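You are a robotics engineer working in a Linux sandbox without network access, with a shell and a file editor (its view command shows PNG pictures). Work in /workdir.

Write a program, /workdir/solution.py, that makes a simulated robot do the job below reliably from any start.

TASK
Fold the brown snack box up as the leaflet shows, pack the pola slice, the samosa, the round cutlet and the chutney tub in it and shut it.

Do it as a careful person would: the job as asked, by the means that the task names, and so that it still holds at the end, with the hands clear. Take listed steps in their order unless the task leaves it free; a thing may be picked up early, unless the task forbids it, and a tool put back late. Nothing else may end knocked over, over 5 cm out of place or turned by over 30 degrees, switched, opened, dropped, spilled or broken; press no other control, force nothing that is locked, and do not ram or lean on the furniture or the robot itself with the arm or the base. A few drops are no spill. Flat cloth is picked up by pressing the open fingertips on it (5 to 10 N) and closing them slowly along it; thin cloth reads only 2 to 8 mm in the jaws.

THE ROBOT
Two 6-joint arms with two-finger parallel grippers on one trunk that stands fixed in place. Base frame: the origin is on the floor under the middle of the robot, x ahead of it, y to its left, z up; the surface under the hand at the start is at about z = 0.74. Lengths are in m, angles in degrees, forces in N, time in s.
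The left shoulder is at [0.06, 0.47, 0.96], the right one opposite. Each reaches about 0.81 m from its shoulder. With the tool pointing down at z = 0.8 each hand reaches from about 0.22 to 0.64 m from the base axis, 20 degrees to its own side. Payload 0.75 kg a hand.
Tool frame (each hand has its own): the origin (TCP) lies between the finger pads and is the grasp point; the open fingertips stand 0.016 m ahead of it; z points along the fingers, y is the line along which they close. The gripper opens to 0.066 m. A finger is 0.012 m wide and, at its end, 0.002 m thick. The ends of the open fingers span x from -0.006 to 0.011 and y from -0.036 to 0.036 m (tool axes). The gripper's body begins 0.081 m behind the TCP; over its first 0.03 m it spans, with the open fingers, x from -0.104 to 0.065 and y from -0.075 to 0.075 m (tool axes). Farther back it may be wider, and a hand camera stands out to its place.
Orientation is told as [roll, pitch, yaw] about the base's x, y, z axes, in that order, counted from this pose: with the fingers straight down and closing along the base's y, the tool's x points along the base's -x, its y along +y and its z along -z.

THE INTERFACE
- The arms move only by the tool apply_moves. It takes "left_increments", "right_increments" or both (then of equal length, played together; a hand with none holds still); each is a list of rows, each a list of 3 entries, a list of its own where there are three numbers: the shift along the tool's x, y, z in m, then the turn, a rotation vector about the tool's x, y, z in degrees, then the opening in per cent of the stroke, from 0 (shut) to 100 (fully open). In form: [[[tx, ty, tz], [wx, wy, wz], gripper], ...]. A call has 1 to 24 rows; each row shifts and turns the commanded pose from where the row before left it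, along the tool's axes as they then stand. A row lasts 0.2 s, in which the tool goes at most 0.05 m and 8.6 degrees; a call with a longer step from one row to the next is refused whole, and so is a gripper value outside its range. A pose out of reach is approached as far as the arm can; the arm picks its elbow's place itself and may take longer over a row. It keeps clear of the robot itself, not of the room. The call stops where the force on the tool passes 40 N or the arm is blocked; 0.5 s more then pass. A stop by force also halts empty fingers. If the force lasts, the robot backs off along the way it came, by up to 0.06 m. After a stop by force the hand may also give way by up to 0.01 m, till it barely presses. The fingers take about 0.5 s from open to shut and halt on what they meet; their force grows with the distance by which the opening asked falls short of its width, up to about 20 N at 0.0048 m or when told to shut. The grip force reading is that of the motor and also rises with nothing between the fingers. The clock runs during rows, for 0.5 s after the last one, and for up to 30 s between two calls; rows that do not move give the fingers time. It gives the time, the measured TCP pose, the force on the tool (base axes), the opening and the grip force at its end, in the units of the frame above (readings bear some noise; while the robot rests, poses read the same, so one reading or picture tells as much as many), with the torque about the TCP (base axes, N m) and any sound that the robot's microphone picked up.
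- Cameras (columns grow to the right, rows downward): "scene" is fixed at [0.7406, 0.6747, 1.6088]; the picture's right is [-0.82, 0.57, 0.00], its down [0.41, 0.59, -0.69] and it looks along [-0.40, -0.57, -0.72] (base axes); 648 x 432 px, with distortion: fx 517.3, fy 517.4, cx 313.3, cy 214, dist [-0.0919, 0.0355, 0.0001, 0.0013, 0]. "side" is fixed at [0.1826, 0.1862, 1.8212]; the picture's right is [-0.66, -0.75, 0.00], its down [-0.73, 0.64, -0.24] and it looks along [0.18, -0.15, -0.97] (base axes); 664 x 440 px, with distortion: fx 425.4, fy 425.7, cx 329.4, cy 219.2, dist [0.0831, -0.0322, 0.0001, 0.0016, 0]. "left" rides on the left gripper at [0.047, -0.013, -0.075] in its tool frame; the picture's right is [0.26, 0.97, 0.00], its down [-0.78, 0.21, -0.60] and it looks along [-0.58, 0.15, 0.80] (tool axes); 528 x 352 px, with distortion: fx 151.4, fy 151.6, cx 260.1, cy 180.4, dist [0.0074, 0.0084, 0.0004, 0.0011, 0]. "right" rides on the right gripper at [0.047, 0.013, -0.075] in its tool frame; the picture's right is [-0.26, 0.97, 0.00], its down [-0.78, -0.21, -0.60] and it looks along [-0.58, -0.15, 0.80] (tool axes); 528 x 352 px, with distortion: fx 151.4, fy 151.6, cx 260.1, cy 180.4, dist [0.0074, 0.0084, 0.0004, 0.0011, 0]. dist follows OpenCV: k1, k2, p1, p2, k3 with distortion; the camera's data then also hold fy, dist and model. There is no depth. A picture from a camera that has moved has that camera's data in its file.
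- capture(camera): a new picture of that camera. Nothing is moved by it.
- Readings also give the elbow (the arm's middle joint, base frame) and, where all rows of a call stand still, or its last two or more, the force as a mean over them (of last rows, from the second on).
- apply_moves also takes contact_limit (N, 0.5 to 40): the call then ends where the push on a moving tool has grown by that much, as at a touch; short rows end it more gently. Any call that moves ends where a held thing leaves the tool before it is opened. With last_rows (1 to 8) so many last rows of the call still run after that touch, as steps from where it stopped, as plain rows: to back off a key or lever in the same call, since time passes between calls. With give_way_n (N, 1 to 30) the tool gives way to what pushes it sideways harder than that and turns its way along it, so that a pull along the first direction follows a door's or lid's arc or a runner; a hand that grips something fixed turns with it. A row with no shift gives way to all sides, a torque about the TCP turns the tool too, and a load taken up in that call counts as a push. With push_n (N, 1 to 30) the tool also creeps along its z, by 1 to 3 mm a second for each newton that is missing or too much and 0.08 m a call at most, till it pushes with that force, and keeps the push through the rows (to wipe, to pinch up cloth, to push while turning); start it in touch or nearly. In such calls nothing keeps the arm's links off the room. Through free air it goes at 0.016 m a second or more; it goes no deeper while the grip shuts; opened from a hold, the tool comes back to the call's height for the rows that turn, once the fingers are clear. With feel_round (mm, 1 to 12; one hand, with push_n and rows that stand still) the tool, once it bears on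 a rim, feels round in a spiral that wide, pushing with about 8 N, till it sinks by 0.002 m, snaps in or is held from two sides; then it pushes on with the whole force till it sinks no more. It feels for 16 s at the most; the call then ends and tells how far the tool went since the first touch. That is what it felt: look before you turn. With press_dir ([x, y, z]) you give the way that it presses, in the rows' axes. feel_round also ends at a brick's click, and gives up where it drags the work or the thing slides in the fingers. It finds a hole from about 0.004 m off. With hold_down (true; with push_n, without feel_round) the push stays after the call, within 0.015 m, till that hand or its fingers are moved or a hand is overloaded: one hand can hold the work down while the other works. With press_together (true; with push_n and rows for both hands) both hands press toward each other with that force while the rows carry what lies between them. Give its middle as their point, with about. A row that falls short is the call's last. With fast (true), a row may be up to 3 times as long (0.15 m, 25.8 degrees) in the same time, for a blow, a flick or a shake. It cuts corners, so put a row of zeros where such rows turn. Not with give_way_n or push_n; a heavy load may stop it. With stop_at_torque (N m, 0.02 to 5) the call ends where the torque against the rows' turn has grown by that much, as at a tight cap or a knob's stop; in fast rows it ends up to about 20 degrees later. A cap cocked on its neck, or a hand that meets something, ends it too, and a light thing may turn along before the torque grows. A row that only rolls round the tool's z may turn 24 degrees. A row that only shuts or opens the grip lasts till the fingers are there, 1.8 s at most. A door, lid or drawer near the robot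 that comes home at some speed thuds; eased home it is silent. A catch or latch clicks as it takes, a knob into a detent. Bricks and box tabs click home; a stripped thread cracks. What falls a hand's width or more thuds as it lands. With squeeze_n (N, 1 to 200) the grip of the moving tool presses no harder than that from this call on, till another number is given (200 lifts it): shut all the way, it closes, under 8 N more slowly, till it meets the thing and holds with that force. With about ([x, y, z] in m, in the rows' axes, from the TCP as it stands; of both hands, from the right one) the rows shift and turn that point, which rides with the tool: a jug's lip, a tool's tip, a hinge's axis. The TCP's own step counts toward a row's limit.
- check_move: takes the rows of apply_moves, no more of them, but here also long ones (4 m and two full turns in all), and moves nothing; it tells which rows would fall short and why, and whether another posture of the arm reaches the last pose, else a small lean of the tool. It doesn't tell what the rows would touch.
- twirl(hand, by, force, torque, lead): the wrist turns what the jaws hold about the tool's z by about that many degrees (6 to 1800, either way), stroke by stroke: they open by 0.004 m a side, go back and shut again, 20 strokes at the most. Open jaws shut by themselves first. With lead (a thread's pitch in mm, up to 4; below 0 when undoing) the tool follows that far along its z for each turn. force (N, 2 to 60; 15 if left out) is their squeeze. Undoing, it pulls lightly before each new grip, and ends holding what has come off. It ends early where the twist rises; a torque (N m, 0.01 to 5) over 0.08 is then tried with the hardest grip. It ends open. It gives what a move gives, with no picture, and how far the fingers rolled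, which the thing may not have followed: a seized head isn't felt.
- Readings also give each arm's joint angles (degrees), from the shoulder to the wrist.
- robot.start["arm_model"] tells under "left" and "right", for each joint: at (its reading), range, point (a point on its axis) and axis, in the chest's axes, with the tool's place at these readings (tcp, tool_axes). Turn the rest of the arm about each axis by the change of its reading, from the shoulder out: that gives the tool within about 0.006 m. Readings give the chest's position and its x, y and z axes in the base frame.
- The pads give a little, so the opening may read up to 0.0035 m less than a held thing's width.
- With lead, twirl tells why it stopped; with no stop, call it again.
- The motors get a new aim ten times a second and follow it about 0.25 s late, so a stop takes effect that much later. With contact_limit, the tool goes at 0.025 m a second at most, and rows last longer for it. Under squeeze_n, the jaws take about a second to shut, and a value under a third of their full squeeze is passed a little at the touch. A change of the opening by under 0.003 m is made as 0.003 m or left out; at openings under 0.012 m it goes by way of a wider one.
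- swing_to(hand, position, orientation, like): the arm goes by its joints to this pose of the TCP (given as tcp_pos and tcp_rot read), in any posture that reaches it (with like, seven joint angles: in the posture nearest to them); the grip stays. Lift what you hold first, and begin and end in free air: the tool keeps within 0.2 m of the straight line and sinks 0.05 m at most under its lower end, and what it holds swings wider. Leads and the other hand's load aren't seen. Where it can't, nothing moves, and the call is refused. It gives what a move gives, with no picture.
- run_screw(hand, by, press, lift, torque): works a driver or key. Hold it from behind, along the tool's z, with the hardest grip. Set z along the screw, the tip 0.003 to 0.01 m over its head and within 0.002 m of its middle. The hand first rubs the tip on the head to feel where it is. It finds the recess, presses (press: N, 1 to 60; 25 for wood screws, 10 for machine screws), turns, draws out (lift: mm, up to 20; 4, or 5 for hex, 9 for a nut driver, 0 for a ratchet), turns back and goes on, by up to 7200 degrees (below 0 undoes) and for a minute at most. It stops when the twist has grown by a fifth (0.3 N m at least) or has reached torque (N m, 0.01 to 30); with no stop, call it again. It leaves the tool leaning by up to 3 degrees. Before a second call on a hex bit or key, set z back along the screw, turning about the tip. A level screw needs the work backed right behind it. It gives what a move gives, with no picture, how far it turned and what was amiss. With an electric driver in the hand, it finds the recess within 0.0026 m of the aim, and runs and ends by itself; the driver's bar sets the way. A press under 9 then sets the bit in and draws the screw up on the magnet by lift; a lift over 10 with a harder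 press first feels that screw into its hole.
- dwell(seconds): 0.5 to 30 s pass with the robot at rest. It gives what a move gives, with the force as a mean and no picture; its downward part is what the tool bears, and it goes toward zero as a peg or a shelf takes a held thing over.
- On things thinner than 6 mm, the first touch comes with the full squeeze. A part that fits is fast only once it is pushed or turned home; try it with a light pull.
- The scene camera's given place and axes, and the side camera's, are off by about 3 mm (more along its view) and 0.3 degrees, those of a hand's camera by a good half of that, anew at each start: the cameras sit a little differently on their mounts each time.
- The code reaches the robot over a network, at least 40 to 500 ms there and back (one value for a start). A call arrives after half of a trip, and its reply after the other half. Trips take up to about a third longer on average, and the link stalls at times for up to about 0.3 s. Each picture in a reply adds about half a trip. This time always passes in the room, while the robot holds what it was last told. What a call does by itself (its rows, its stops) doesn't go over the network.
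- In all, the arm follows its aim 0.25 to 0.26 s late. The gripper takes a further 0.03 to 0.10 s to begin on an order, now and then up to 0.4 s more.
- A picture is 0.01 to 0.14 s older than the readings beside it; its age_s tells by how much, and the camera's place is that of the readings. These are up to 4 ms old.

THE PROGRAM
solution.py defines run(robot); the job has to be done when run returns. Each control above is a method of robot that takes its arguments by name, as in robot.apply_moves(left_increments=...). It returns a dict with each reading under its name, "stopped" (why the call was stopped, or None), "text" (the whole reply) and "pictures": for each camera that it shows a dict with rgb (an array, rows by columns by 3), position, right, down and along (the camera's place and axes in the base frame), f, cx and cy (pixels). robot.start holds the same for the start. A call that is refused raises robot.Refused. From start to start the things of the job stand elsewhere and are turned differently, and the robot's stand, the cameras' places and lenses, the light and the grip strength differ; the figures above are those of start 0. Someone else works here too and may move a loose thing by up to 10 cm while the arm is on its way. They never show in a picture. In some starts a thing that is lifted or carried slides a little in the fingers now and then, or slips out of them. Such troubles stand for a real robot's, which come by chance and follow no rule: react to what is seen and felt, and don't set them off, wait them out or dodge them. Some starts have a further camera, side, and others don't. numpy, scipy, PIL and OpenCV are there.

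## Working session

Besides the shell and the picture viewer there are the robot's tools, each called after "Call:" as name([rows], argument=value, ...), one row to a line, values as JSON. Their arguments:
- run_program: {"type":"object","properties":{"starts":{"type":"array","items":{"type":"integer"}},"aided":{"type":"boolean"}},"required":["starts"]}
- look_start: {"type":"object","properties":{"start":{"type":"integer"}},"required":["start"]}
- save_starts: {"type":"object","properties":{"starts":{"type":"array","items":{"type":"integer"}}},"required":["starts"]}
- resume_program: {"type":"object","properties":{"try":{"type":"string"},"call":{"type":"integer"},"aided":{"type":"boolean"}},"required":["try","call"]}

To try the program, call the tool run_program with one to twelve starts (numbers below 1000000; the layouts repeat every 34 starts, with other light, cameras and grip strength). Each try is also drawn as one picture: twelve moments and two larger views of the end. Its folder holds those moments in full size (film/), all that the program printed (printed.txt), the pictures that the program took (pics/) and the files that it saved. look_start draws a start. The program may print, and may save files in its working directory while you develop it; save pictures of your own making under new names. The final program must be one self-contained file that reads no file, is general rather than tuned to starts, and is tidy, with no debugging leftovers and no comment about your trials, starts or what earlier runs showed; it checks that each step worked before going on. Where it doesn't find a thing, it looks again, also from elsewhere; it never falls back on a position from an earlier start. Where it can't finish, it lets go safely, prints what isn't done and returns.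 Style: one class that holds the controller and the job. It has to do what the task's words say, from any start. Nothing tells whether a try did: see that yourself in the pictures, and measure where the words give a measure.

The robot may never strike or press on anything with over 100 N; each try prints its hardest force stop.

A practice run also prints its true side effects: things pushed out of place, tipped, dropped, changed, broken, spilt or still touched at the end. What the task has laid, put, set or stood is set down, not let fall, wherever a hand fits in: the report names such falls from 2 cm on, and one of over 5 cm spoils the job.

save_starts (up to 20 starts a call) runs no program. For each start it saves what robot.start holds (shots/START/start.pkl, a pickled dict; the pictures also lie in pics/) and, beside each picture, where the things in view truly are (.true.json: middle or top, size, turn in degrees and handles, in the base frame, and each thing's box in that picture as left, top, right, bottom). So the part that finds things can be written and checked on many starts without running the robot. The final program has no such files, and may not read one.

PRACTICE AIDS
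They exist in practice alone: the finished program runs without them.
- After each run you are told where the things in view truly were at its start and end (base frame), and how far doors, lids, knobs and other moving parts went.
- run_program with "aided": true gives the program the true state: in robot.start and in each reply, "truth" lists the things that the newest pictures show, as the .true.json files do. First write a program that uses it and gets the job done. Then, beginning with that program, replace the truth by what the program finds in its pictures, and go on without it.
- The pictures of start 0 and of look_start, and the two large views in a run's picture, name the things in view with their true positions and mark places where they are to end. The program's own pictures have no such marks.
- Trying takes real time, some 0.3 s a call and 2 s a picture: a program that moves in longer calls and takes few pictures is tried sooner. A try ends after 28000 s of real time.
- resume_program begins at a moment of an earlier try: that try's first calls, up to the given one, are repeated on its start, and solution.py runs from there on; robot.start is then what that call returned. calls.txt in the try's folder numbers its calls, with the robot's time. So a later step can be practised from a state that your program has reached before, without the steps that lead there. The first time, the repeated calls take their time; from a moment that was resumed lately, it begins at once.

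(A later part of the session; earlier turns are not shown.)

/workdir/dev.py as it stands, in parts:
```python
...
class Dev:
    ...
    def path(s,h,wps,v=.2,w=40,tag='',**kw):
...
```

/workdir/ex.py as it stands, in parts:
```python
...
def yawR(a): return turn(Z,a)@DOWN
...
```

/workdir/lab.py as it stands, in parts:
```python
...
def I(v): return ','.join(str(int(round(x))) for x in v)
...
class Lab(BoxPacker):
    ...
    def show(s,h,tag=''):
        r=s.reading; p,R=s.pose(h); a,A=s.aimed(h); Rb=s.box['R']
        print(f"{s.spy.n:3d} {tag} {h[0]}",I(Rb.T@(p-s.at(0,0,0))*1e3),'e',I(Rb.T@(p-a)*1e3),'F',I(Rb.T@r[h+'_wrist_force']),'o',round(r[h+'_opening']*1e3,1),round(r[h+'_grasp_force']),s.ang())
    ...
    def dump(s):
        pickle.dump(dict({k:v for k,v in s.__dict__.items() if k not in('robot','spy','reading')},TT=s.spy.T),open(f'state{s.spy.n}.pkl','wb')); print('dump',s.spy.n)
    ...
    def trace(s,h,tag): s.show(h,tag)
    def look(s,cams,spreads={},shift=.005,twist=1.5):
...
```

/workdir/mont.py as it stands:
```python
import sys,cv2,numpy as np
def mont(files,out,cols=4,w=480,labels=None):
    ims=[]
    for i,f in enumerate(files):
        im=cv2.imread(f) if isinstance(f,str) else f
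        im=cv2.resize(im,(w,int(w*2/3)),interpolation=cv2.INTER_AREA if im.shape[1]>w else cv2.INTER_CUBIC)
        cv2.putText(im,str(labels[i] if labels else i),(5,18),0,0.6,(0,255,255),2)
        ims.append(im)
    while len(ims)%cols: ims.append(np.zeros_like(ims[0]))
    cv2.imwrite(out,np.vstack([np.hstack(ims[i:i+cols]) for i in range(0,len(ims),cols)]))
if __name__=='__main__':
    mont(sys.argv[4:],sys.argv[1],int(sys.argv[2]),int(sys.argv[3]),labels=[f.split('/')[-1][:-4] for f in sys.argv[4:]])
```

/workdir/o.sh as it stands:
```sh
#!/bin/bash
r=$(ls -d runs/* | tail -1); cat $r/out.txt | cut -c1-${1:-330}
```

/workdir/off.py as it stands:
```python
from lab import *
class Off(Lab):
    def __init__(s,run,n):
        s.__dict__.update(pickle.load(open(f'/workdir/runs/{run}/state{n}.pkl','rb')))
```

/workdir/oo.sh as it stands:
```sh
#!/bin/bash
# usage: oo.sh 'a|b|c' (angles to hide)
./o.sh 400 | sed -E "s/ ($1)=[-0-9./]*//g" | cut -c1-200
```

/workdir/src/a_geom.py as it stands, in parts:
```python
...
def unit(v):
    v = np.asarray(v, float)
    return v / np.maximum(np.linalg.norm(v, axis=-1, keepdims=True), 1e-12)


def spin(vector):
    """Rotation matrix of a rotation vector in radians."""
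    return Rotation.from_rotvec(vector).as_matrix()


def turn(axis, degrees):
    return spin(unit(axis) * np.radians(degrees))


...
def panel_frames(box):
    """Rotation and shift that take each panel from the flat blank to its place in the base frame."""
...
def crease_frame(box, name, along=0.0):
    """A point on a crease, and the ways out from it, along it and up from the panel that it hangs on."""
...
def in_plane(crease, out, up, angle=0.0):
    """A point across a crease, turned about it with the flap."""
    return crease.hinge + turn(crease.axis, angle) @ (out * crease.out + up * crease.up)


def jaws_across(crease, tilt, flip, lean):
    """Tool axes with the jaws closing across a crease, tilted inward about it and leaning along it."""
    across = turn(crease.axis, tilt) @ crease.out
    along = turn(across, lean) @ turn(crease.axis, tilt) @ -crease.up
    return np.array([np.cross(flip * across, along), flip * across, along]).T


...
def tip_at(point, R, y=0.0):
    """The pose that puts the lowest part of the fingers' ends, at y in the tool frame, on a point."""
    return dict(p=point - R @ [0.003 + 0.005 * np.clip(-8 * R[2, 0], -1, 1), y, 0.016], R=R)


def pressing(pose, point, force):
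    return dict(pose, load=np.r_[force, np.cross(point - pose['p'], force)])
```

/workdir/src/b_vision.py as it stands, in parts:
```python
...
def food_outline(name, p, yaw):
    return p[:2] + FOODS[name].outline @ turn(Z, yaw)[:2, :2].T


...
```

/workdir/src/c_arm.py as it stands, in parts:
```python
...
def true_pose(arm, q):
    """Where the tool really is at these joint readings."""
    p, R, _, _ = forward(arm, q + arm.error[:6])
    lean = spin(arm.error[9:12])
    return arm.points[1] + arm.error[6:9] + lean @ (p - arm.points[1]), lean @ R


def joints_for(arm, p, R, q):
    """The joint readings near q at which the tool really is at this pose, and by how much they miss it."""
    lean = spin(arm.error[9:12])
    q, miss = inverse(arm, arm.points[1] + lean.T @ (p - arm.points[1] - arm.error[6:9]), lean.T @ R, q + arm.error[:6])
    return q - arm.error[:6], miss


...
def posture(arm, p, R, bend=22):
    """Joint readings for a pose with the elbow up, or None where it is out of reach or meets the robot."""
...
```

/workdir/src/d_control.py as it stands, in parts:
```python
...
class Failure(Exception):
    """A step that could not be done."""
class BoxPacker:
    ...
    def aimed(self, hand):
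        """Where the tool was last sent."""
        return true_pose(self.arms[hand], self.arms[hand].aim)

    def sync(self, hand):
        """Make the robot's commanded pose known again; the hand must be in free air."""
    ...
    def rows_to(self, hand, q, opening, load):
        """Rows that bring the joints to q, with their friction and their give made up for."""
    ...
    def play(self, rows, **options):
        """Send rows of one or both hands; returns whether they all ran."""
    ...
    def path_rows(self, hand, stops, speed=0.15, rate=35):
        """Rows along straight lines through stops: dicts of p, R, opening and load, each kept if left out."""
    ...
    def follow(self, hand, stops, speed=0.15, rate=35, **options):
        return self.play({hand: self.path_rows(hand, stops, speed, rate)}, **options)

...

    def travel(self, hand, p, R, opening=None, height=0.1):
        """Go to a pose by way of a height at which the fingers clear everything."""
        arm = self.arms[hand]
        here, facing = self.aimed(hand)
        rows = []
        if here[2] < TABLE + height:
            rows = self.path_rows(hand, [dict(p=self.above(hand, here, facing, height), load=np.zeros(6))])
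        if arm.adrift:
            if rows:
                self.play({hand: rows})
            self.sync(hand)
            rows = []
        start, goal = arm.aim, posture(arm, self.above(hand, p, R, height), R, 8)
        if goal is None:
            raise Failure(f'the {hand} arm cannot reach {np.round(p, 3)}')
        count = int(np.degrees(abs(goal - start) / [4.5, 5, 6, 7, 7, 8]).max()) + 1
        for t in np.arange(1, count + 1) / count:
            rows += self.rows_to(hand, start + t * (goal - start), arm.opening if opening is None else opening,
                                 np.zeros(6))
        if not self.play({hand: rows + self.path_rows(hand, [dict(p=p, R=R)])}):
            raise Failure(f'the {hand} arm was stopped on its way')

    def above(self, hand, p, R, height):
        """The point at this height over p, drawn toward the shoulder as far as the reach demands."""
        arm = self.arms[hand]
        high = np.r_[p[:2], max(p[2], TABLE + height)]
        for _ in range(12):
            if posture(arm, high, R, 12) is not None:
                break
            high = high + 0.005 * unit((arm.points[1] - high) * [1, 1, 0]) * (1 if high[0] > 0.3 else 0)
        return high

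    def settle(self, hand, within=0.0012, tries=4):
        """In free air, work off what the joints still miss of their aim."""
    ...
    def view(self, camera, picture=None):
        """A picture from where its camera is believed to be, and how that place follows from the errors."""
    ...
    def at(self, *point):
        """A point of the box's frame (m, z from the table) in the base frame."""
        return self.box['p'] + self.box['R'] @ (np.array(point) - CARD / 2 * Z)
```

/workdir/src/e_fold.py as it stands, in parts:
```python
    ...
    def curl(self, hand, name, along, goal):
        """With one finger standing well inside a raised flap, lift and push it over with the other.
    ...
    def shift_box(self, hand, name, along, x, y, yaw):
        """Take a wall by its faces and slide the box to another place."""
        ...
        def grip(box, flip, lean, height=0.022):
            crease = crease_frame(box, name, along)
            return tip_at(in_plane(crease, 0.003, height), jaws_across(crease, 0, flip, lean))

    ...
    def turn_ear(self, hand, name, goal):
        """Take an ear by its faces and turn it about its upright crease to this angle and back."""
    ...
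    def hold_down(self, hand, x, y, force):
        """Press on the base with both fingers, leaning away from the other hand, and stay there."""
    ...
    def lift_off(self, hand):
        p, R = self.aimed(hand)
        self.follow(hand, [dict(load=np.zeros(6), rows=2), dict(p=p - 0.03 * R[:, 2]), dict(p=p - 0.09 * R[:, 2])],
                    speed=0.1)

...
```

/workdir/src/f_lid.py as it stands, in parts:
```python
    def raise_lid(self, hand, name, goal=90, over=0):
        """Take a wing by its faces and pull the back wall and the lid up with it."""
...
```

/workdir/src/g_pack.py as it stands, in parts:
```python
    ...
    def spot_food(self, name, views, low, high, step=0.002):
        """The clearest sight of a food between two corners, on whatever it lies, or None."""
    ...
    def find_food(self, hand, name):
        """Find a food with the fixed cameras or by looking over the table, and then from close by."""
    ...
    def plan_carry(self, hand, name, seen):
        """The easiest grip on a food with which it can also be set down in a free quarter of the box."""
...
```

```bash
cd /workdir; cat >> src/g_pack.py <<'E'

    def carry(self, hand, name, seen):
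        """Take a food to its place in the box and set it down; returns whether it got there in the fingers."""
        pick, place, width = self.plan_carry(hand, name, seen)
        self.travel(hand, pick['p'] + 0.04 * Z, pick['R'], STROKE, 0.085)
        self.settle(hand)
        again = self.spot_food(name, [self.view(hand)], seen.p - 0.012, seen.p + 0.012, 0.001)
        self.trace(hand, f'again {again and (again.p - seen.p, again.yaw - seen.yaw, again.score)}')
        turned = again and (again.yaw - seen.yaw + FOODS[name].period / 2) % FOODS[name].period - FOODS[name].period / 2
        if not again or abs(turned) > 15:
            return False
        opening = min(STROKE, width + (0.014 if seen.inside else 0.024))
        self.follow(hand, [dict(p=pick['p'] + again.p - seen.p + 0.026 * Z, opening=opening)], speed=0.06)
        self.settle(hand)
        self.follow(hand, [dict(p=pick['p'] + again.p - seen.p)], speed=0.05)
        self.trace(hand, 'down')
        self.follow(hand, [dict(opening=0, rows=9)], squeeze_n=4)
        self.trace(hand, 'grip')

        def holds():
            return not self.reading['stopped'] and self.reading[hand + '_opening'] > 0.55 * width

        if holds():
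            self.follow(hand, [dict(p=pick['p'] + again.p - seen.p + 0.012 * Z), dict(rows=3)], speed=0.04)
        if holds():
            self.travel(hand, place['p'] + 0.06 * Z, place['R'], height=place['p'][2] + 0.06 - TABLE)
            self.trace(hand, 'over')
        if holds():
            self.settle(hand)
            self.follow(hand, [dict(p=place['p'] + 0.015 * Z)], speed=0.08)
            self.follow(hand, [dict(p=place['p'] - 0.0015 * Z), dict(rows=2)], speed=0.03)
            self.trace(hand, 'set')
        arrived = holds()
        if self.arms[hand].adrift:
            self.follow(hand, [dict(rows=2)])
        self.follow(hand, [dict(opening=max(self.reading[hand + '_opening'], 0.03) + 0.011, rows=5)], squeeze_n=200)
        p, R = self.aimed(hand)
        self.follow(hand, [dict(p=p - 0.03 * R[:, 2]), dict(p=p - 0.03 * R[:, 2] + 0.045 * Z)], speed=0.07)
        self.trace(hand, 'off')
        return arrived

    def pack(self, hand, name):
        for _ in range(6):
            seen = self.find_food(hand, name)
            self.trace(hand, f'seen {name} {seen}')
            arrived = self.carry(hand, name, seen)
            if arrived:
                seen = self.spot_food(name, [self.view(hand)], self.box['p'] - 0.08, self.box['p'] + 0.08)
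                self.trace(hand, f'packed {seen}')
                if seen and seen.inside:
                    self.packed[name] = food_outline(name, seen.p, seen.yaw)
                    return
        raise Failure(f'the {name} is not packed')
E
cat >> src/f_lid.py <<'E'

    def push_lid(self, hand, goal=90, press=6):
        """Push the lid over from behind with both fingertips and press it home."""
        def pose(back, lid, flip, lean, off=0.0, force=0.0):
            R, t = panel_frames(dict(self.box, back=back, lid=lid))['lid']
            tool = turn(self.box['R'][:, 0], -25) @ jaws_across(crease_frame(self.box, 'near side'), lean, flip, 0)
            end = t + R @ [0, 0.345, -CARD / 2]
            behind = np.clip((95 - back - lid) / 30, 0, 1)
            point = ((1 - behind) * (t + R @ [0, 0.315, -CARD / 2 - 0.003])
                     + behind * (end + 0.03 * tool[:, 2] + 0.014 * np.cross(self.box['R'][:, 0], tool[:, 2])))
            point = point + off * self.box['R'][:, 1]
            return pressing(dict(p=point - tool @ [0.003, 0, 0.016], R=tool), point, force * R[:, 2])

        back, lid = self.box['back'], self.box['lid']
        way = ([(angle, lid) for angle in np.linspace(back, 90, 7)]
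               + [(90, angle) for angle in np.linspace(lid, goal, 13)[1:]])
        style = self.style(hand, lambda *style: [pose(back, lid, *style, 0.02)] + [pose(*fold, *style) for fold in way[::3]],
                           (0,))
        if style is None:
            raise Failure('the lid is out of reach')
        start = pose(back, lid, *style, 0.02)
        self.travel(hand, start['p'], start['R'], 0.06, start['p'][2] - TABLE + 0.07)
        for fold in way:
            self.follow(hand, [pose(*fold, *style, force=1)], speed=0.06)
            self.trace(hand, f'push {I(fold)}')
        self.follow(hand, [dict(pose(*way[-1], *style, force=press), rows=4), dict(rows=14)])
        self.trace(hand, 'press')
        self.dump()
        self.robot.capture(camera='scene')
        p, _ = self.aimed(hand)
        for rise in (0.003, 0.01, 0.03, 0.08):
            self.follow(hand, [dict(p=p + rise * Z, load=np.zeros(6))], speed=0.03)
            self.trace(hand, 'off')
E
cat > solution.py <<'E'
import sys; sys.path.insert(0,'/workdir')
from ex import *
def run(robot):
    s=Lab(robot,'053_start3',585); h='right'; s.packed={}; s.waiting={}
    for k in FOODS: s.pack(h,k); print([(n,s.spy.T[n]['centre'],s.spy.T[n]['tilt']) for n in (k,)])
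    s.travel(h,np.array([.35,-.3,.95]),yawR(0),STROKE,.12)
    s.look(['scene']); s.dump()
    s.push_lid('left'); s.robot.capture(camera='scene'); s.show('left')
E
ls runs/053_start3/*.pkl
```

```text
runs/053_start3/state585.pkl
runs/053_start3/views.pkl
```

Call:
resume_program(try="053_start3", call=585, aided=true)

```text
start 3: the program crashed; ended at 1267 s after 81 calls; force stops 0; side effects: pola slice was let fall 2 cm into its place; picture: runs/054_start3/film.png
truly, at the start (base frame, m): brown snack box middle [0.351, 0.113, 0.741], turned 0.0 degrees; pola slice middle [0.344, -0.199, 0.761], turned 71.0 degrees; brown snack box inside top [0.351, 0.115, 0.743], turned 0.0 degrees; samosa middle [0.422, -0.225, 0.759], turned 71.0 degrees; round cutlet middle [0.502, -0.253, 0.759], turned -109.0 degrees; chutney tub middle [0.58, -0.28, 0.761], turned 71.0 degrees; brown snack box front wall middle [0.35, -0.012, 0.741], turned to -0.0 degrees (shut 90.0, open 0.0); brown snack box wall top middle [0.35, -0.04, 0.741], turned to -0.0 degrees (shut 90.0, open 0.0); brown snack box left side middle [0.23, 0.114, 0.741], turned to 0.0 degrees (shut 90.0, open 0.0); brown snack box right side middle [0.471, 0.113, 0.741], turned to 0.0 degrees (shut 90.0, open 0.0); brown snack box inner wall middle [0.35, -0.067, 0.741], turned to 0.0 degrees (shut 90.0, open 0.0); brown snack box left front ear middle [0.23, -0.013, 0.741], turned to -0.0 degrees (shut 90.0, open 0.0); brown snack box right front ear middle [0.471, -0.015, 0.741], turned to -0.0 degrees (shut 90.0, open 0.0); brown snack box back wall middle [0.351, 0.239, 0.741], turned to -0.0 degrees (shut 90.0, open 0.0); small white board middle [0.462, -0.239, 0.745],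 turned 71.0 degrees; brown snack box left back ear middle [0.231, 0.239, 0.741], turned to 0.0 degrees (shut 90.0, open 0.0)
truly, at the end (base frame, m): brown snack box middle [0.46, 0.245, 0.741], turned 6.0 degrees; pola slice middle [0.349, 0.144, 0.751], turned -75.0 degrees; brown snack box inside top [0.46, 0.247, 0.743], turned 6.0 degrees; samosa middle [0.438, 0.07, 0.749], turned -36.0 degrees; round cutlet middle [0.357, 0.05, 0.75], turned 161.0 degrees; chutney tub middle [0.58, -0.28, 0.761], turned 71.0 degrees; small white board middle [0.462, -0.239, 0.745], turned 71.0 degrees; brown snack box left lid wing middle [0.339, 0.444, 0.835], turned to 64.7 degrees (shut 90.0, open 0.0); green napkin middle [0.588, -0.464, 0.763], its own corners [[0.603, -0.467, 0.741], [0.621, -0.36, 0.741], [0.556, -0.395, 0.754], [0.571, -0.583, 0.741]], 23% lying open; brown snack box lid flap middle [0.432, 0.519, 0.898], turned to 98.7 degrees (shut 90.0, open 0.0); brown snack box lid middle [0.438, 0.463, 0.821], turned to 25.2 degrees (shut 90.0, open 0.0); brown snack box left back ear middle [0.379, 0.342, 0.766], turned to 76.5 degrees (shut 90.0, open 0.0); brown snack box right lid wing middle [0.537, 0.464, 0.836], turned to 70.5 degrees (shut 90.0, open 0.0); brown snack box back wall middle [0.447, 0.369, 0.749], turned to 17.1 degrees (shut 90.0, open 0.0); brown snack box left side middle [0.363, 0.236, 0.766], turned to 88.5 degrees (shut 90.0, open 0.0); brown snack box right back ear middle [0.52, 0.356, 0.766], turned to 77.0 degrees (shut 90.0, open 0.0)
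truly, parts that move: brown snack box front wall turns from 90 (shut) to 0 (open) degrees: -0 at the start, -0 to 90.6 on the way, 89.6 at the end; brown snack box wall top turns from 90 (shut) to 0 (open) degrees: -0 at the start, -0 to 76.7 on the way, 76.7 at the end; brown snack box left side turns from 90 (shut) to 0 (open) degrees: 0 at the start, 0 to 88.6 on the way, 88.5 at the end; brown snack box right side turns from 90 (shut) to 0 (open) degrees: 0 at the start, 0 to 88.6 on the way, 88.6 at the end; brown snack box inner wall turns from 90 (shut) to 0 (open) degrees: 0 at the start, 0 to 102.3 on the way, 102.2 at the end; brown snack box left front ear turns from 90 (shut) to 0 (open) degrees: -0 at the start, -0 to 90.8 on the way, 89.6 at the end; brown snack box right front ear turns from 90 (shut) to 0 (open) degrees: -0 at the start, -0 to -0 on the way, -0 at the end; brown snack box back wall turns from 90 (shut) to 0 (open) degrees: -0 at the start, -0 to 25.6 on the way, 17.1 at the end
Traceback (most recent call last):
  File "solution.py", line 5, in run
    for k in FOODS: s.pack(h,k); print([(n,s.spy.T[n]['centre'],s.spy.T[n]['tilt']) for n in (k,)])
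                    ~~~~~~^^^^^
  File "<string>", line 1340, in pack
  File "<string>", line 1298, in carry
  File "<string>", line 1294, in plan_carry
lab.Failure: the chutney tub cannot be reached
```

```bash
cd /workdir; ./oo.sh 'front|top|inner|ns|fs|nfe|ffe|nbe|fbe' | sed 's/namespace//; s/array//g' | awk '/ r -?[0-9]/{sub(/ T\[.*/,"")}1'
```

```text
589 seen pola slice (score=0.89466392993927, p=([ 0.356, -0.186,  0.75 ]), yaw=248, inside=np.False_) r -77,-281,110 e 1,-1,0 F 4,3,-2 o 65.6 0
592 again (([-0.001,  0.001,  0.   ]), 4, 0.9590774178504944) r -67,-269,66 e 0,0,0 F -5,-4,1 o 65.6 0
595 down r -67,-268,26 e 0,0,-1 F -4,-5,1 o 61.6 0
596 grip r -67,-267,25 e 0,1,-1 F -3,-3,2 o 38.2 3
599 over r -42,20,77 e -1,0,-3 F -4,-6,0 o 38.2 3
604 set r -31,35,63 e 10,15,45 F -5,-5,19 o 36.6 1
606 off r -36,3,89 e 2,1,2 F 0,0,-2 o 47.6 0
607 packed (score=0.8319293260574341, p=([0.3578, 0.134 , 0.743 ]), yaw=104, inside=np.True_) r -36,3,89 e 2,1,2 F 0,0,-2 o 47.6 0
[('pola slice', [0.349, 0.144, 0.751], 0)]
616 seen samosa (score=0.7297536134719849, p=([ 0.434, -0.226,  0.75 ]), yaw=32, inside=np.False_) r 2,-323,113 e 1,2,3 F -4,-2,0 o 65.6 0
622 again (([0.001, 0.001, 0.   ]), 7, 0.7205507755279541) r 8,-334,68 e 0,-1,0 F 4,2,-1 o 65.6 0
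625 down r 8,-331,28 e -1,1,-1 F 0,-1,2 o 65.6 0
626 grip r 7,-331,26 e -1,1,-2 F 0,0,4 o 44.3 6
628 over r 34,-35,82 e 0,2,1 F -6,-7,0 o 44.3 6
634 set r 34,-37,23 e 1,0,3 F -3,-2,0 o 44.3 6
636 off r 29,-49,92 e -1,-2,0 F 0,-1,-2 o 55.3 0
637 packed (score=0.8344025611877441, p=([0.4418, 0.068 , 0.743 ]), yaw=56, inside=np.True_) r 29,-49,92 e -1,-2,0 F 0,-1,-2 o 55.3 0
[('samosa', [0.438, 0.07, 0.749], 0)]
641 seen round cutlet (score=0.8270249366760254, p=([ 0.508, -0.252,  0.75 ]), yaw=0, inside=np.False_) r 64,-360,111 e -1,0,1 F 5,4,-1 o 66.0 0
646 again (([0.   , 0.002, 0.   ]), 0, 0.8601894378662109) r 77,-360,69 e 0,-1,0 F 0,0,-2 o 66.0 0
652 down r 77,-357,30 e 0,0,1 F 1,1,1 o 66.0 0
653 grip r 76,-358,28 e -1,-1,-1 F 1,1,4 o 48.8 3
655 over r -38,-40,84 e -1,2,2 F -7,-7,-1 o 48.8 3
659 set r -37,-43,20 e 0,-1,-1 F 1,3,3 o 48.8 3
661 off r -33,-48,93 e 1,-1,-2 F 2,3,-2 o 59.8 0
662 packed (score=0.857140064239502, p=([0.3638, 0.054 , 0.743 ]), yaw=0, inside=np.True_) r -33,-48,93 e 1,-1,-2 F 2,3,-2 o 59.8 0
[('round cutlet', [0.357, 0.05, 0.75], 0)]
666 seen chutney tub (score=0.8532076478004456, p=([ 0.588, -0.278,  0.75 ]), yaw=0, inside=np.False_) r 144,-401,107 e -1,-4,-3 F 9,2,-1 o 65.8 0
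```

```bash
cd /workdir; ./oo.sh 'front|top|inner|ns|fs|nfe|ffe|nbe|fbe|tuck|nw|fw' | head -9 | sed 's/(.*)//'; r=runs/054_start3; ls $r/film | head -20; grep -n "" $r/calls.txt | sed -n '595,606p' | cut -c1-200; python3 mont.py v/a.png 3 500 $(ls $r/pics/*right.png | head -3)
```

```text
589 seen pola slice namespace r -77,-281,110 e 1,-1,0 F 4,3,-2 o 65.6 0 T[0.392, 0.097] 6 back=25.6 lid=23.8
592 again  r -67,-269,66 e 0,0,0 F -5,-4,1 o 65.6 0 T[0.392, 0.097] 6 back=25.6 lid=23.8
595 down r -67,-268,26 e 0,0,-1 F -4,-5,1 o 61.6 0 T[0.392, 0.097] 6 back=25.6 lid=23.8
596 grip r -67,-267,25 e 0,1,-1 F -3,-3,2 o 38.2 3 T[0.392, 0.097] 6 back=25.6 lid=23.8
599 over r -42,20,77 e -1,0,-3 F -4,-6,0 o 38.2 3 T[0.446, 0.233] 5 back=25.6 lid=25.3
604 set r -31,35,63 e 10,15,45 F -5,-5,19 o 36.6 1 T[0.456, 0.251] 7 back=25.6 lid=26.1
606 off r -36,3,89 e 2,1,2 F 0,0,-2 o 47.6 0 T[0.46, 0.245] 6 back=25.6 lid=25.2
607 packed namespace r -36,3,89 e 2,1,2 F 0,0,-2 o 47.6 0 T[0.46, 0.245] 6 back=25.6 lid=25.2
[]
00_1103s.png
01_1122s.png
02_1122s.png
03_1169s.png
04_1169s.png
05_1177s.png
06_1177s.png
07_1218s.png
08_1218s.png
09_1263s.png
10_1263s.png
11_1267s.png
595:595 1144.0 s apply_moves
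596:596 1147.9 s apply_moves
597:597 1149.6 s apply_moves
598:598 1155.1 s apply_moves
599:599 1157.6 s apply_moves
600:600 1158.6 s apply_moves
601:601 1159.5 s apply_moves
602:602 1160.4 s apply_moves
603:603 1162.0 s apply_moves
604:604 1164.2 s apply_moves
605:605 1166.0 s apply_moves
606:606 1168.1 s apply_moves
```

View /workdir/v/a.png

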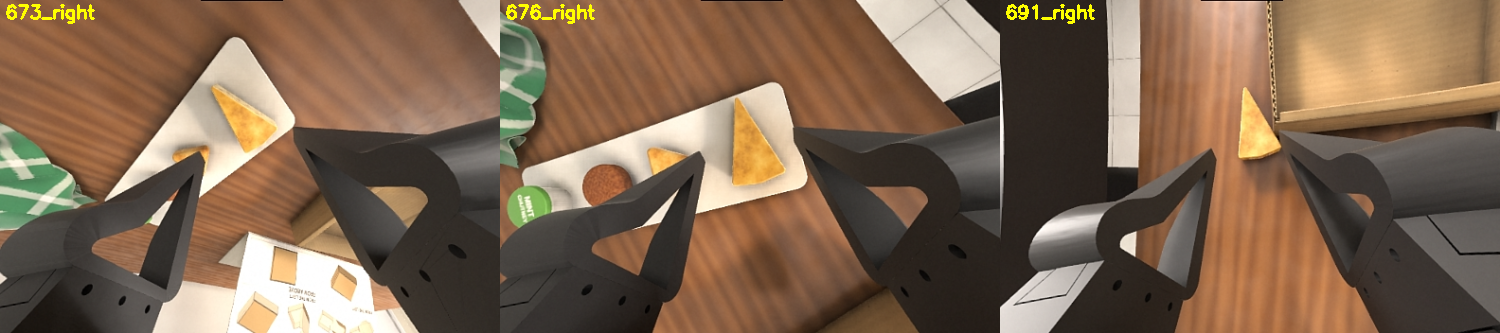

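```bash
cd /workdir; python3 - <<'E'
s=open('src/d_control.py').read()
old=s[s.index("    def travel(self"):s.index("    def above(self")]
new='''    def travel(self, hand, p, R, opening=None, height=0.1, level=False):
        """Go to a pose by the joints, at a height at which the fingers clear everything; level keeps a load flat."""
        arm = self.arms[hand]
        here, facing = self.aimed(hand)
        rows = []
        if here[2] < TABLE + height:
            rows = self.path_rows(hand, [dict(p=self.above(hand, here, facing, height), load=np.zeros(6))])
        if arm.adrift:
            if rows:
                self.play({hand: rows})
            self.sync(hand)
            rows = []
        start, goal = arm.aim, posture(arm, self.above(hand, p, R, height), R, 8)
        if goal is None:
            raise Failure(f'the {hand} arm cannot reach {np.round(p, 3)}')
        count = int(np.degrees(abs(goal - start) / [4.5, 5, 6, 7, 7, 8]).max()) + 1
        for t in np.arange(1, count + 1) / count:
            q = start + t * (goal - start)
            point, axes = true_pose(arm, q)
            point[2] = max(point[2], TABLE + height)
            upright = spin(np.cross(axes @ unit(facing[2] + t * (R[2] - facing[2])), Z)) @ axes
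            for wish in [upright] * level + [axes]:
                raised, miss = joints_for(arm, point, wish, q)
                if miss < 0.01:
                    q = raised
                    break
            rows += self.rows_to(hand, q, arm.opening if opening is None else opening, np.zeros(6))
        if not self.play({hand: rows + self.path_rows(hand, [dict(p=p, R=R)])}) and not level:
            raise Failure(f'the {hand} arm was stopped on its way')

'''
s=s.replace(old,new); open('src/d_control.py','w').write(s)
s=open('src/g_pack.py').read()
s=s.replace("place['R'], height=place['p'][2] + 0.06 - TABLE)","place['R'], None, place['p'][2] + 0.06 - TABLE, True)")
open('src/g_pack.py','w').write(s)
E
cat > t11.py <<'E'
from off import *
s=Off('053_start3',585); s.packed={}; s.waiting={}; arm=s.arms['right']
seen=SimpleNamespace(p=np.array([.356,-.186,.75]),yaw=248,inside=False)
a,b,w=s.plan_carry('right','pola slice',seen)
q0=posture(arm,np.r_[a['p'][:2],b['p'][2]+.06],a['R'],8); q1=posture(arm,b['p']+.06*Z,b['R'],8)
print(I(np.degrees(q0)),'|',I(np.degrees(q1)))
print([I((true_pose(arm,q0+t*(q1-q0))[0]-s.at(0,0,0))*1e3) for t in np.linspace(0,1,7)])
E
python3 t11.py
```

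```text
49,48,69,-11,101,-18 | 55,57,51,36,54,111
['-37,-275,79', '-41,-228,60', '-45,-177,48', '-47,-125,45', '-48,-75,50', '-47,-27,62', '-43,16,79']
```

Call:
resume_program(try="053_start3", call=585, aided=true)

```text
start 3: the program crashed; ended at 1272 s after 84 calls; force stops 0; side effects: none; picture: runs/055_start3/film.png
truly, at the start (base frame, m): brown snack box middle [0.351, 0.113, 0.741], turned 0.0 degrees; pola slice middle [0.344, -0.199, 0.761], turned 71.0 degrees; brown snack box inside top [0.351, 0.115, 0.743], turned 0.0 degrees; samosa middle [0.422, -0.225, 0.759], turned 71.0 degrees; round cutlet middle [0.502, -0.253, 0.759], turned -109.0 degrees; chutney tub middle [0.58, -0.28, 0.761], turned 71.0 degrees; brown snack box front wall middle [0.35, -0.012, 0.741], turned to -0.0 degrees (shut 90.0, open 0.0); brown snack box wall top middle [0.35, -0.04, 0.741], turned to -0.0 degrees (shut 90.0, open 0.0); brown snack box left side middle [0.23, 0.114, 0.741], turned to 0.0 degrees (shut 90.0, open 0.0); brown snack box right side middle [0.471, 0.113, 0.741], turned to 0.0 degrees (shut 90.0, open 0.0); brown snack box inner wall middle [0.35, -0.067, 0.741], turned to 0.0 degrees (shut 90.0, open 0.0); brown snack box left front ear middle [0.23, -0.013, 0.741], turned to -0.0 degrees (shut 90.0, open 0.0); brown snack box right front ear middle [0.471, -0.015, 0.741], turned to -0.0 degrees (shut 90.0, open 0.0); brown snack box back wall middle [0.351, 0.239, 0.741], turned to -0.0 degrees (shut 90.0, open 0.0); small white board middle [0.462, -0.239, 0.745], turned 71.0 degrees; brown snack box left back ear middle [0.231, 0.239, 0.741], turned to 0.0 degrees (shut 90.0, open 0.0)
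truly, at the end (base frame, m): brown snack box middle [0.392, 0.097, 0.741], turned 6.0 degrees; pola slice middle [0.34, 0.134, 0.754], turned -74.0 degrees; brown snack box inside top [0.391, 0.098, 0.743], turned 6.0 degrees; samosa middle [0.437, 0.07, 0.752], turned -36.0 degrees; round cutlet middle [0.361, 0.052, 0.752], turned 161.0 degrees; chutney tub middle [0.58, -0.28, 0.761], turned 71.0 degrees; small white board middle [0.462, -0.239, 0.745], turned 71.0 degrees; green napkin middle [0.588, -0.464, 0.763], its own corners [[0.603, -0.467, 0.741], [0.621, -0.36, 0.741], [0.556, -0.395, 0.754], [0.571, -0.583, 0.741]], 23% lying open; brown snack box lid flap middle [0.364, 0.349, 0.919], turned to 98.8 degrees (shut 90.0, open 0.0); brown snack box left lid wing middle [0.271, 0.282, 0.849], turned to 64.8 degrees (shut 90.0, open 0.0); brown snack box lid middle [0.369, 0.304, 0.835], turned to 23.8 degrees (shut 90.0, open 0.0); brown snack box right lid wing middle [0.468, 0.303, 0.849], turned to 70.5 degrees (shut 90.0, open 0.0); brown snack box wall top middle [0.402, -0.001, 0.79], turned to 76.7 degrees (shut 90.0, open 0.0); brown snack box front wall middle [0.402, -0.004, 0.766], turned to 89.6 degrees (shut 90.0, open 0.0); brown snack box inner wall middle [0.402, 0.003, 0.767], turned to 102.2 degrees (shut 90.0, open 0.0); brown snack box left back ear middle [0.31, 0.191, 0.766], turned to 80.7 degrees (shut 90.0, open 0.0)
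truly, parts that move: brown snack box front wall turns from 90 (shut) to 0 (open) degrees: -0 at the start, -0 to 89.6 on the way, 89.6 at the end; brown snack box wall top turns from 90 (shut) to 0 (open) degrees: -0 at the start, -0 to 76.7 on the way, 76.7 at the end; brown snack box left side turns from 90 (shut) to 0 (open) degrees: 0 at the start, 0 to 88.5 on the way, 88.5 at the end; brown snack box right side turns from 90 (shut) to 0 (open) degrees: 0 at the start, 0 to 88.5 on the way, 88.5 at the end; brown snack box inner wall turns from 90 (shut) to 0 (open) degrees: 0 at the start, 0 to 102.2 on the way, 102.2 at the end; brown snack box left front ear turns from 90 (shut) to 0 (open) degrees: -0 at the start, -0 to 89.9 on the way, 89.9 at the end; brown snack box right front ear turns from 90 (shut) to 0 (open) degrees: -0 at the start, -0 to -0 on the way, -0 at the end; brown snack box back wall turns from 90 (shut) to 0 (open) degrees: -0 at the start, -0 to 25.6 on the way, 25.5 at the end
Traceback (most recent call last):
  File "solution.py", line 5, in run
    for k in FOODS: s.pack(h,k); print([(n,s.spy.T[n]['centre'],s.spy.T[n]['tilt']) for n in (k,)])
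                    ~~~~~~^^^^^
  File "<string>", line 1348, in pack
  File "<string>", line 1306, in carry
  File "<string>", line 1302, in plan_carry
lab.Failure: the chutney tub cannot be reached
```

```bash
cd /workdir; ./oo.sh 'front|top|inner|ns|fs|nfe|ffe|nbe|fbe' | sed 's/namespace//; s/array//g' | awk '/ r -?[0-9]/{sub(/ tuck.*| back.*/,"")}1' | grep -v "seen\|again\|down\|off r\|grip r"
```

```text
603 over r -42,19,77 e -1,-1,-2 F 6,6,-2 o 37.0 3 T[0.392, 0.097] 6
607 set r -41,22,22 e 0,2,4 F -4,-6,0 o 37.0 3 T[0.392, 0.097] 6
610 packed (score=0.7506855130195618, p=([0.3498, 0.124 , 0.743 ]), yaw=104, inside=np.True_) r -40,4,87 e -2,1,0 F 0,-1,-1 o 47.9 0 T[0.392, 0.097] 6
[('pola slice', [0.34, 0.134, 0.754], 0)]
632 over r 33,-38,81 e -1,-1,0 F -1,-2,0 o 44.2 6 T[0.392, 0.097] 6
635 set r 33,-37,20 e -1,0,0 F -6,-6,2 o 44.2 6 T[0.392, 0.097] 6
638 packed (score=0.7809349894523621, p=([0.4398, 0.07  , 0.743 ]), yaw=56, inside=np.True_) r 28,-47,92 e -1,0,-1 F -1,0,-2 o 55.2 0 T[0.392, 0.097] 6
[('samosa', [0.437, 0.07, 0.752], 0)]
656 over r -40,-39,81 e -2,2,-2 F -1,-2,0 o 48.8 2 T[0.392, 0.097] 6
662 set r -34,-42,22 e 3,-1,2 F 1,1,1 o 48.8 3 T[0.392, 0.097] 6
665 packed (score=0.8764973282814026, p=([0.3678, 0.054 , 0.743 ]), yaw=0, inside=np.True_) r -33,-49,93 e 2,-2,-2 F 0,-1,-2 o 59.8 0 T[0.392, 0.097] 6
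[('round cutlet', [0.361, 0.052, 0.752], 0)]
```

```bash
cd /workdir; sed -i "s/return tip_at(in_plane(crease, 0.003, height), jaws_across(crease, 0, flip, lean))/return tip_at(in_plane(crease, -0.003 if name == 'front' else 0.002, height), jaws_across(crease, 0, flip, lean))/" src/e_fold.py; cat > solution.py <<'E'
import sys; sys.path.insert(0,'/workdir')
from ex import *
def run(robot):
    s=Lab(robot,'053_start3',585); h='right'; s.packed={}; s.waiting={}
    s.shift_box(h,'front',0,.38,.05,0); s.look([h,'scene'])
    for k in FOODS:
        try: s.pack(h,k)
        except Failure as e: print(e)
        print([(n,s.spy.T[n]['centre'],s.spy.T[n]['tilt']) for n in (k,)])
    s.travel(h,np.array([.35,-.3,.95]),yawR(0),STROKE,.12)
    s.look(['scene']); s.dump()
    s.push_lid('left'); s.robot.capture(camera='scene'); s.show('left')
E
```

```text
(no output)
```

Call:
resume_program(try="053_start3", call=585, aided=true)

```text
start 3: the program ran to its end; ended at 1557 s after 283 calls; force stops 0; side effects: snack box lid is still touched; picture: runs/056_start3/film.png
truly, at the start (base frame, m): brown snack box middle [0.351, 0.113, 0.741], turned 0.0 degrees; pola slice middle [0.344, -0.199, 0.761], turned 71.0 degrees; brown snack box inside top [0.351, 0.115, 0.743], turned 0.0 degrees; samosa middle [0.422, -0.225, 0.759], turned 71.0 degrees; round cutlet middle [0.502, -0.253, 0.759], turned -109.0 degrees; chutney tub middle [0.58, -0.28, 0.761], turned 71.0 degrees; brown snack box front wall middle [0.35, -0.012, 0.741], turned to -0.0 degrees (shut 90.0, open 0.0); brown snack box wall top middle [0.35, -0.04, 0.741], turned to -0.0 degrees (shut 90.0, open 0.0); brown snack box left side middle [0.23, 0.114, 0.741], turned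 to 0.0 degrees (shut 90.0, open 0.0); brown snack box right side middle [0.471, 0.113, 0.741], turned to 0.0 degrees (shut 90.0, open 0.0); brown snack box inner wall middle [0.35, -0.067, 0.741], turned to 0.0 degrees (shut 90.0, open 0.0); brown snack box left front ear middle [0.23, -0.013, 0.741], turned to -0.0 degrees (shut 90.0, open 0.0); brown snack box right front ear middle [0.471, -0.015, 0.741], turned to -0.0 degrees (shut 90.0, open 0.0); brown snack box back wall middle [0.351, 0.239, 0.741], turned to -0.0 degrees (shut 90.0, open 0.0); small white board middle [0.462, -0.239, 0.745], turned 71.0 degrees; brown snack box left back ear middle [0.231, 0.239, 0.741], turned to 0.0 degrees (shut 90.0, open 0.0)
truly, at the end (base frame, m): brown snack box middle [0.38, -0.004, 0.741], turned 0.0 degrees; pola slice middle [0.419, 0.037, 0.754], turned -96.0 degrees; brown snack box inside top [0.38, -0.003, 0.743], turned 0.0 degrees; samosa middle [0.425, 0.032, 0.774], turned -129.0 degrees; round cutlet middle [0.337, 0.036, 0.752], turned 72.0 degrees; chutney tub middle [0.418, -0.044, 0.754], turned 27.0 degrees; brown snack box lid flap middle [0.38, -0.049, 0.864], turned to 98.7 degrees (shut 90.0, open 0.0); brown snack box lid middle [0.38, 0.041, 0.832], turned to 91.9 degrees (shut 90.0, open 0.0); brown snack box left lid wing middle [0.269, 0.038, 0.835], turned to -2.8 degrees (shut 90.0, open 0.0); brown snack box wall top middle [0.38, -0.103, 0.79], turned to 76.2 degrees (shut 90.0, open 0.0); brown snack box right lid wing middle [0.49, 0.039, 0.835], turned to -2.7 degrees (shut 90.0, open 0.0); brown snack box inner wall middle [0.38, -0.099, 0.768], turned to 102.7 degrees (shut 90.0, open 0.0); brown snack box front wall middle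 [0.38, -0.106, 0.766], turned to 89.6 degrees (shut 90.0, open 0.0); brown snack box left side middle [0.283, -0.005, 0.766], turned to 88.5 degrees (shut 90.0, open 0.0); brown snack box right side middle [0.477, -0.004, 0.766], turned to 88.5 degrees (shut 90.0, open 0.0); brown snack box left back ear middle [0.309, 0.095, 0.766], turned to 86.5 degrees (shut 90.0, open 0.0)
truly, parts that move: brown snack box front wall turns from 90 (shut) to 0 (open) degrees: -0 at the start, -0 to 89.7 on the way, 89.6 at the end; brown snack box wall top turns from 90 (shut) to 0 (open) degrees: -0 at the start, -0 to 77 on the way, 76.2 at the end; brown snack box left side turns from 90 (shut) to 0 (open) degrees: 0 at the start, 0 to 88.7 on the way, 88.5 at the end; brown snack box right side turns from 90 (shut) to 0 (open) degrees: 0 at the start, 0 to 88.8 on the way, 88.5 at the end; brown snack box inner wall turns from 90 (shut) to 0 (open) degrees: 0 at the start, 0 to 103.3 on the way, 102.7 at the end; brown snack box left front ear turns from 90 (shut) to 0 (open) degrees: -0 at the start, -0 to -0 on the way, -0 at the end; brown snack box right front ear turns from 90 (shut) to 0 (open) degrees: -0 at the start, -0 to -0 on the way, -0 at the end; brown snack box back wall turns from 90 (shut) to 0 (open) degrees: -0 at the start, -0 to 69.6 on the way, 66.9 at the end
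```

```bash
cd /workdir; ./oo.sh 'front|top|inner|ns|fs|nfe|ffe|fbe' | sed 's/namespace//; s/array//g' | awk '/ r -?[0-9]/{sub(/ tuck.*| back.*/,"")}1' | grep -v "seen\|again\|down\|off r\|grip r\|over r\|packed"
```

```text
588 moved r -31,-146,37 e -2,0,-3 F 1,2,-2 o 8.6 14 T[0.376, 0.046] 0 tilt1
592 fit61 212 0.81 d [5.4 1.5] 0.1 back=23/24 lid=26/24 tuck=97/99 nbe=80/80 nw=64/65 fw=72/70
   off top 80.29657215139255 76.2
610 set r 41,22,23 e 2,1,3 F -5,-6,2 o 35.6 5 T[0.376, 0.046] 0
638 set r 38,22,22 e 0,1,3 F -5,-7,3 o 37.4 2 T[0.376, 0.046] 0
664 set r 38,23,22 e 0,2,2 F -5,-7,1 o 37.0 3 T[0.376, 0.046] 0
689 set r 39,21,23 e 1,0,4 F -1,-2,0 o 34.1 6 T[0.376, 0.046] 0
717 set r 38,20,24 e 0,-1,4 F -6,-7,2 o 35.0 4 T[0.376, 0.046] 0
744 set r 39,22,23 e 1,1,4 F -6,-8,2 o 35.6 4 T[0.376, 0.046] 0
[('pola slice', [0.415, 0.086, 0.754], 0)]
777 set r 42,35,36 e 1,5,17 F -4,-8,7 o 45.0 5 T[0.376, 0.046] 0
[('samosa', [0.422, 0.084, 0.774], 0)]
803 set r -44,39,22 e -1,1,1 F 1,2,4 o 48.4 5 T[0.376, 0.046] 0
[('round cutlet', [0.334, 0.086, 0.752], 0)]
836 set r 38,-42,20 e 0,-1,-1 F -3,-3,3 o 43.1 4 T[0.376, 0.046] 0
[('chutney tub', [0.414, 0.007, 0.754], 0)]
841 fit62 196 0.94 d [5.5 1.7] -0.0 back=22/24 lid=26/24 tuck=97/99 nbe=80/80 nw=63/65 fw=72/70
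dump 841
843 push 22,26 l 0,279,146 e 0,-2,-1 F -3,0,-1 o 59.9 0 T[0.376, 0.046] 0 back=24.3 lid=24.4 tuck=98.8 nbe=80.4 nw=64.8 fw=70.5
844 push 33,26 l 0,243,180 e 0,-3,1 F 0,0,-2 o 59.9 0 T[0.376, 0.046] 0 back=24.7 lid=37.1 tuck=98.8 nbe=80.5 nw=64.8 fw=70.5
845 push 45,26 l 0,202,201 e 0,-2,-2 F -4,2,-1 o 59.9 0 T[0.376, 0.046] 0 back=26.4 lid=48.4 tuck=98.8 nbe=80.9 nw=64.8 fw=70.5
846 push 56,26 l -2,157,217 e -2,-2,-2 F -3,2,-2 o 59.9 0 T[0.376, 0.046] 0 back=35.3 lid=52.5 tuck=98.8 nbe=83.2 nw=64.8 fw=70.5
847 push 67,26 l -2,116,225 e -2,-2,-2 F -4,2,-1 o 59.9 0 T[0.376, 0.046] 0 back=47.0 lid=52.2 tuck=98.8 nbe=85.2 nw=64.8 fw=70.5
848 push 79,26 l -1,75,224 e -1,-1,-1 F -3,3,0 o 59.9 0 T[0.376, 0.046] 0 back=52.8 lid=58.3 tuck=98.8 nbe=86.0 nw=64.8 fw=70.5
849 push 90,26 l 0,36,215 e 0,-1,-1 F -4,5,0 o 59.9 0 T[0.377, 0.04] 0 back=59.6 lid=61.2 tuck=98.8 nbe=86.7 nw=64.7 fw=70.3
850 push 90,32 l 2,22,210 e 2,-1,2 F -4,6,3 o 59.9 0 T[0.379, 0.025] 0 back=59.9 lid=61.3 tuck=98.8 nbe=86.8 nw=64.7 fw=69.2
851 push 90,37 l 3,10,203 e 3,0,2 F -3,5,3 o 59.9 0 T[0.38, 0.01] 0 back=60.4 lid=61.3 tuck=98.7 nbe=86.8 nw=64.7 fw=67.6
852 push 90,42 l 3,-3,192 e 3,-1,2 F -3,5,2 o 59.9 0 T[0.381, -0.007] 1 back=60.8 lid=61.3 tuck=98.7 nbe=86.9 nw=64.7 fw=66.1
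853 push 90,48 l 1,-14,178 e 1,-1,-2 F -3,4,1 o 59.9 0 T[0.381, -0.007] 0 back=60.4 lid=68.2 tuck=98.7 nbe=86.8 nw=62.8 fw=62.7
854 push 90,53 l 1,-25,167 e 1,-2,-2 F -4,4,1 o 59.8 0 T[0.381, -0.007] 0 back=60.5 lid=74.0 tuck=98.7 nbe=86.9 nw=59.2 fw=59.2
855 push 90,58 l 1,-35,156 e 1,-2,-1 F -3,4,2 o 59.9 0 T[0.381, -0.007] 0 back=60.5 lid=79.4 tuck=98.7 nbe=86.9 nw=54.7 fw=54.7
856 push 90,63 l 1,-44,144 e 1,-4,0 F -3,5,2 o 59.8 0 T[0.381, -0.007] 0 back=60.6 lid=85.1 tuck=98.7 nbe=86.9 nw=48.2 fw=48.3
857 push 90,69 l 1,-50,132 e 1,-3,3 F -4,3,3 o 59.9 0 T[0.381, -0.007] 0 back=60.6 lid=89.9 tuck=98.7 nbe=86.9 nw=40.6 fw=40.7
858 push 90,74 l 1,-56,121 e 1,-4,6 F -3,3,5 o 59.9 0 T[0.381, -0.007] 0 back=60.9 lid=94.6 tuck=98.7 nbe=86.9 nw=30.0 fw=30.2
859 push 90,79 l 1,-62,108 e 1,-5,8 F -3,2,7 o 59.9 0 T[0.381, -0.007] 0 back=61.5 lid=99.8 tuck=98.7 nbe=86.9 nw=13.5 fw=13.6
860 push 90,85 l 1,-65,98 e 1,-7,13 F -5,5,12 o 60.0 0 T[0.381, -0.007] 0 back=62.4 lid=103.2 tuck=98.7 nbe=86.9
861 push 90,90 l 1,-71,89 e 1,-11,19 F -1,1,17 o 60.1 0 T[0.381, -0.007] 0 back=66.8 lid=103.4 tuck=98.7 nbe=86.9 nw=-17.4 fw=-17.4
862 press l 1,-72,84 e 1,-12,14 F 3,-6,13 o 59.6 0 T[0.381, -0.007] 0 back=69.2 lid=103.4 tuck=98.7 nbe=86.9 nw=-24.1 fw=-24.2
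dump 862
864 off l 0,-69,84 e 0,-9,12 F 3,-5,2 o 59.8 0 T[0.38, -0.005] 0 back=69.2 lid=103.0 tuck=98.7 nbe=104.1 nw=-22.5 fw=-22.6
865 off l -1,-66,86 e -1,-6,6 F 1,-2,1 o 59.8 0 T[0.38, -0.004] 0 back=69.6 lid=102.1 tuck=98.7 nbe=104.1 nw=-18.3 fw=-18.3
866 off l -2,-62,97 e -2,-2,-3 F 0,0,-1 o 59.9 0 T[0.38, -0.004] 0 back=66.9 lid=99.6 tuck=98.7 nbe=104.1 nw=-2.9 fw=-2.8
867 off l -1,-62,148 e -1,-2,-2 F -1,-1,-2 o 59.9 0 T[0.38, -0.004] 0 back=66.9 lid=91.9 tuck=98.7 nbe=86.5 nw=-2.8 fw=-2.7
868  l -1,-62,148 e -1,-2,-2 F -1,-1,-2 o 59.9 0 T[0.38, -0.004] 0 back=66.9 lid=91.9 tuck=98.7 nbe=86.5 nw=-2.8 fw=-2.7
```

```bash
cd /workdir; python3 - <<'E'
s=open('src/g_pack.py').read()
old=s[s.index("    def pack(self"):]
new='''    def pack(self, hand, name):
        arrived = False
        for _ in range(6):
            seen = self.find_food(hand, name)
            self.trace(hand, f'seen {name} {seen}')
            if arrived and seen.inside:
                self.packed[name] = food_outline(name, seen.p, seen.yaw)
                return
            arrived = self.carry(hand, name, seen)
        raise Failure(f'the {name} is not packed')
'''
s=s.replace(old,new); open('src/g_pack.py','w').write(s)
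s=open('src/f_lid.py').read()
s=s.replace("t + R @ [0, 0.315, -CARD / 2 - 0.003]","t + R @ [0, 0.27, -CARD / 2 - 0.003]").replace("np.clip((95 - back - lid) / 30, 0, 1)","np.clip((100 - back - lid) / 35, 0, 1)")
s+='''
    def stop_box(self, hand):
        """Stand the fingers against the front wall, so that the box cannot slide."""
        crease = crease_frame(self.box, 'front')

        def pose(flip, lean, off=0.0):
            R = turn(crease.axis, -25) @ jaws_across(crease_frame(self.box, 'near side'), lean, flip, 0)
            return tip_at(in_plane(crease, 0.008 + off, 0.008), R)

        style = self.style(hand, lambda *style: [pose(*style)], (0,))
        self.travel(hand, **pose(*style, 0.012), opening=0.06, height=0.08)
        self.follow(hand, [pose(*style)], speed=0.04)
        self.trace(hand, 'stop')
'''
open('src/f_lid.py','w').write(s)
E
cat > solution.py <<'E'
import sys; sys.path.insert(0,'/workdir')
from ex import *
def run(robot):
    s=Lab(robot,'050_start3',555); h='left'; s.packed={}; s.waiting={}
    s.lift_off('right'); s.travel('right',np.array([.35,-.3,.95]),yawR(0),STROKE,.12)
    for k in ('near back ear','far back ear'):
        s.turn_ear(h,k,162); s.look([h])
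    for k in ('near wing','far wing'):
        s.curl(h,k,0,165); s.look([h])
    s.hold_down('right',0,-0.01,18); s.dump()
    s.raise_lid(h,'near wing'); s.look([h,'scene']); s.lift_off('right')
    s.travel('left',np.array([.25,.5,1.0]),yawR(0),STROKE,.25); s.dump()
    h='right'
    s.shift_box(h,'front',0,.38,.06,0); s.look([h,'scene'])
    for k in FOODS:
        try: s.pack(h,k)
        except Failure as e: print(e)
        print([(n,s.spy.T[n]['centre'],s.spy.T[n]['tilt']) for n in (k,)])
    s.look([h,'scene']); s.dump(); s.stop_box(h)
    s.push_lid('left'); s.robot.capture(camera='scene'); s.show('left')
E
```

```text
(no output)
```

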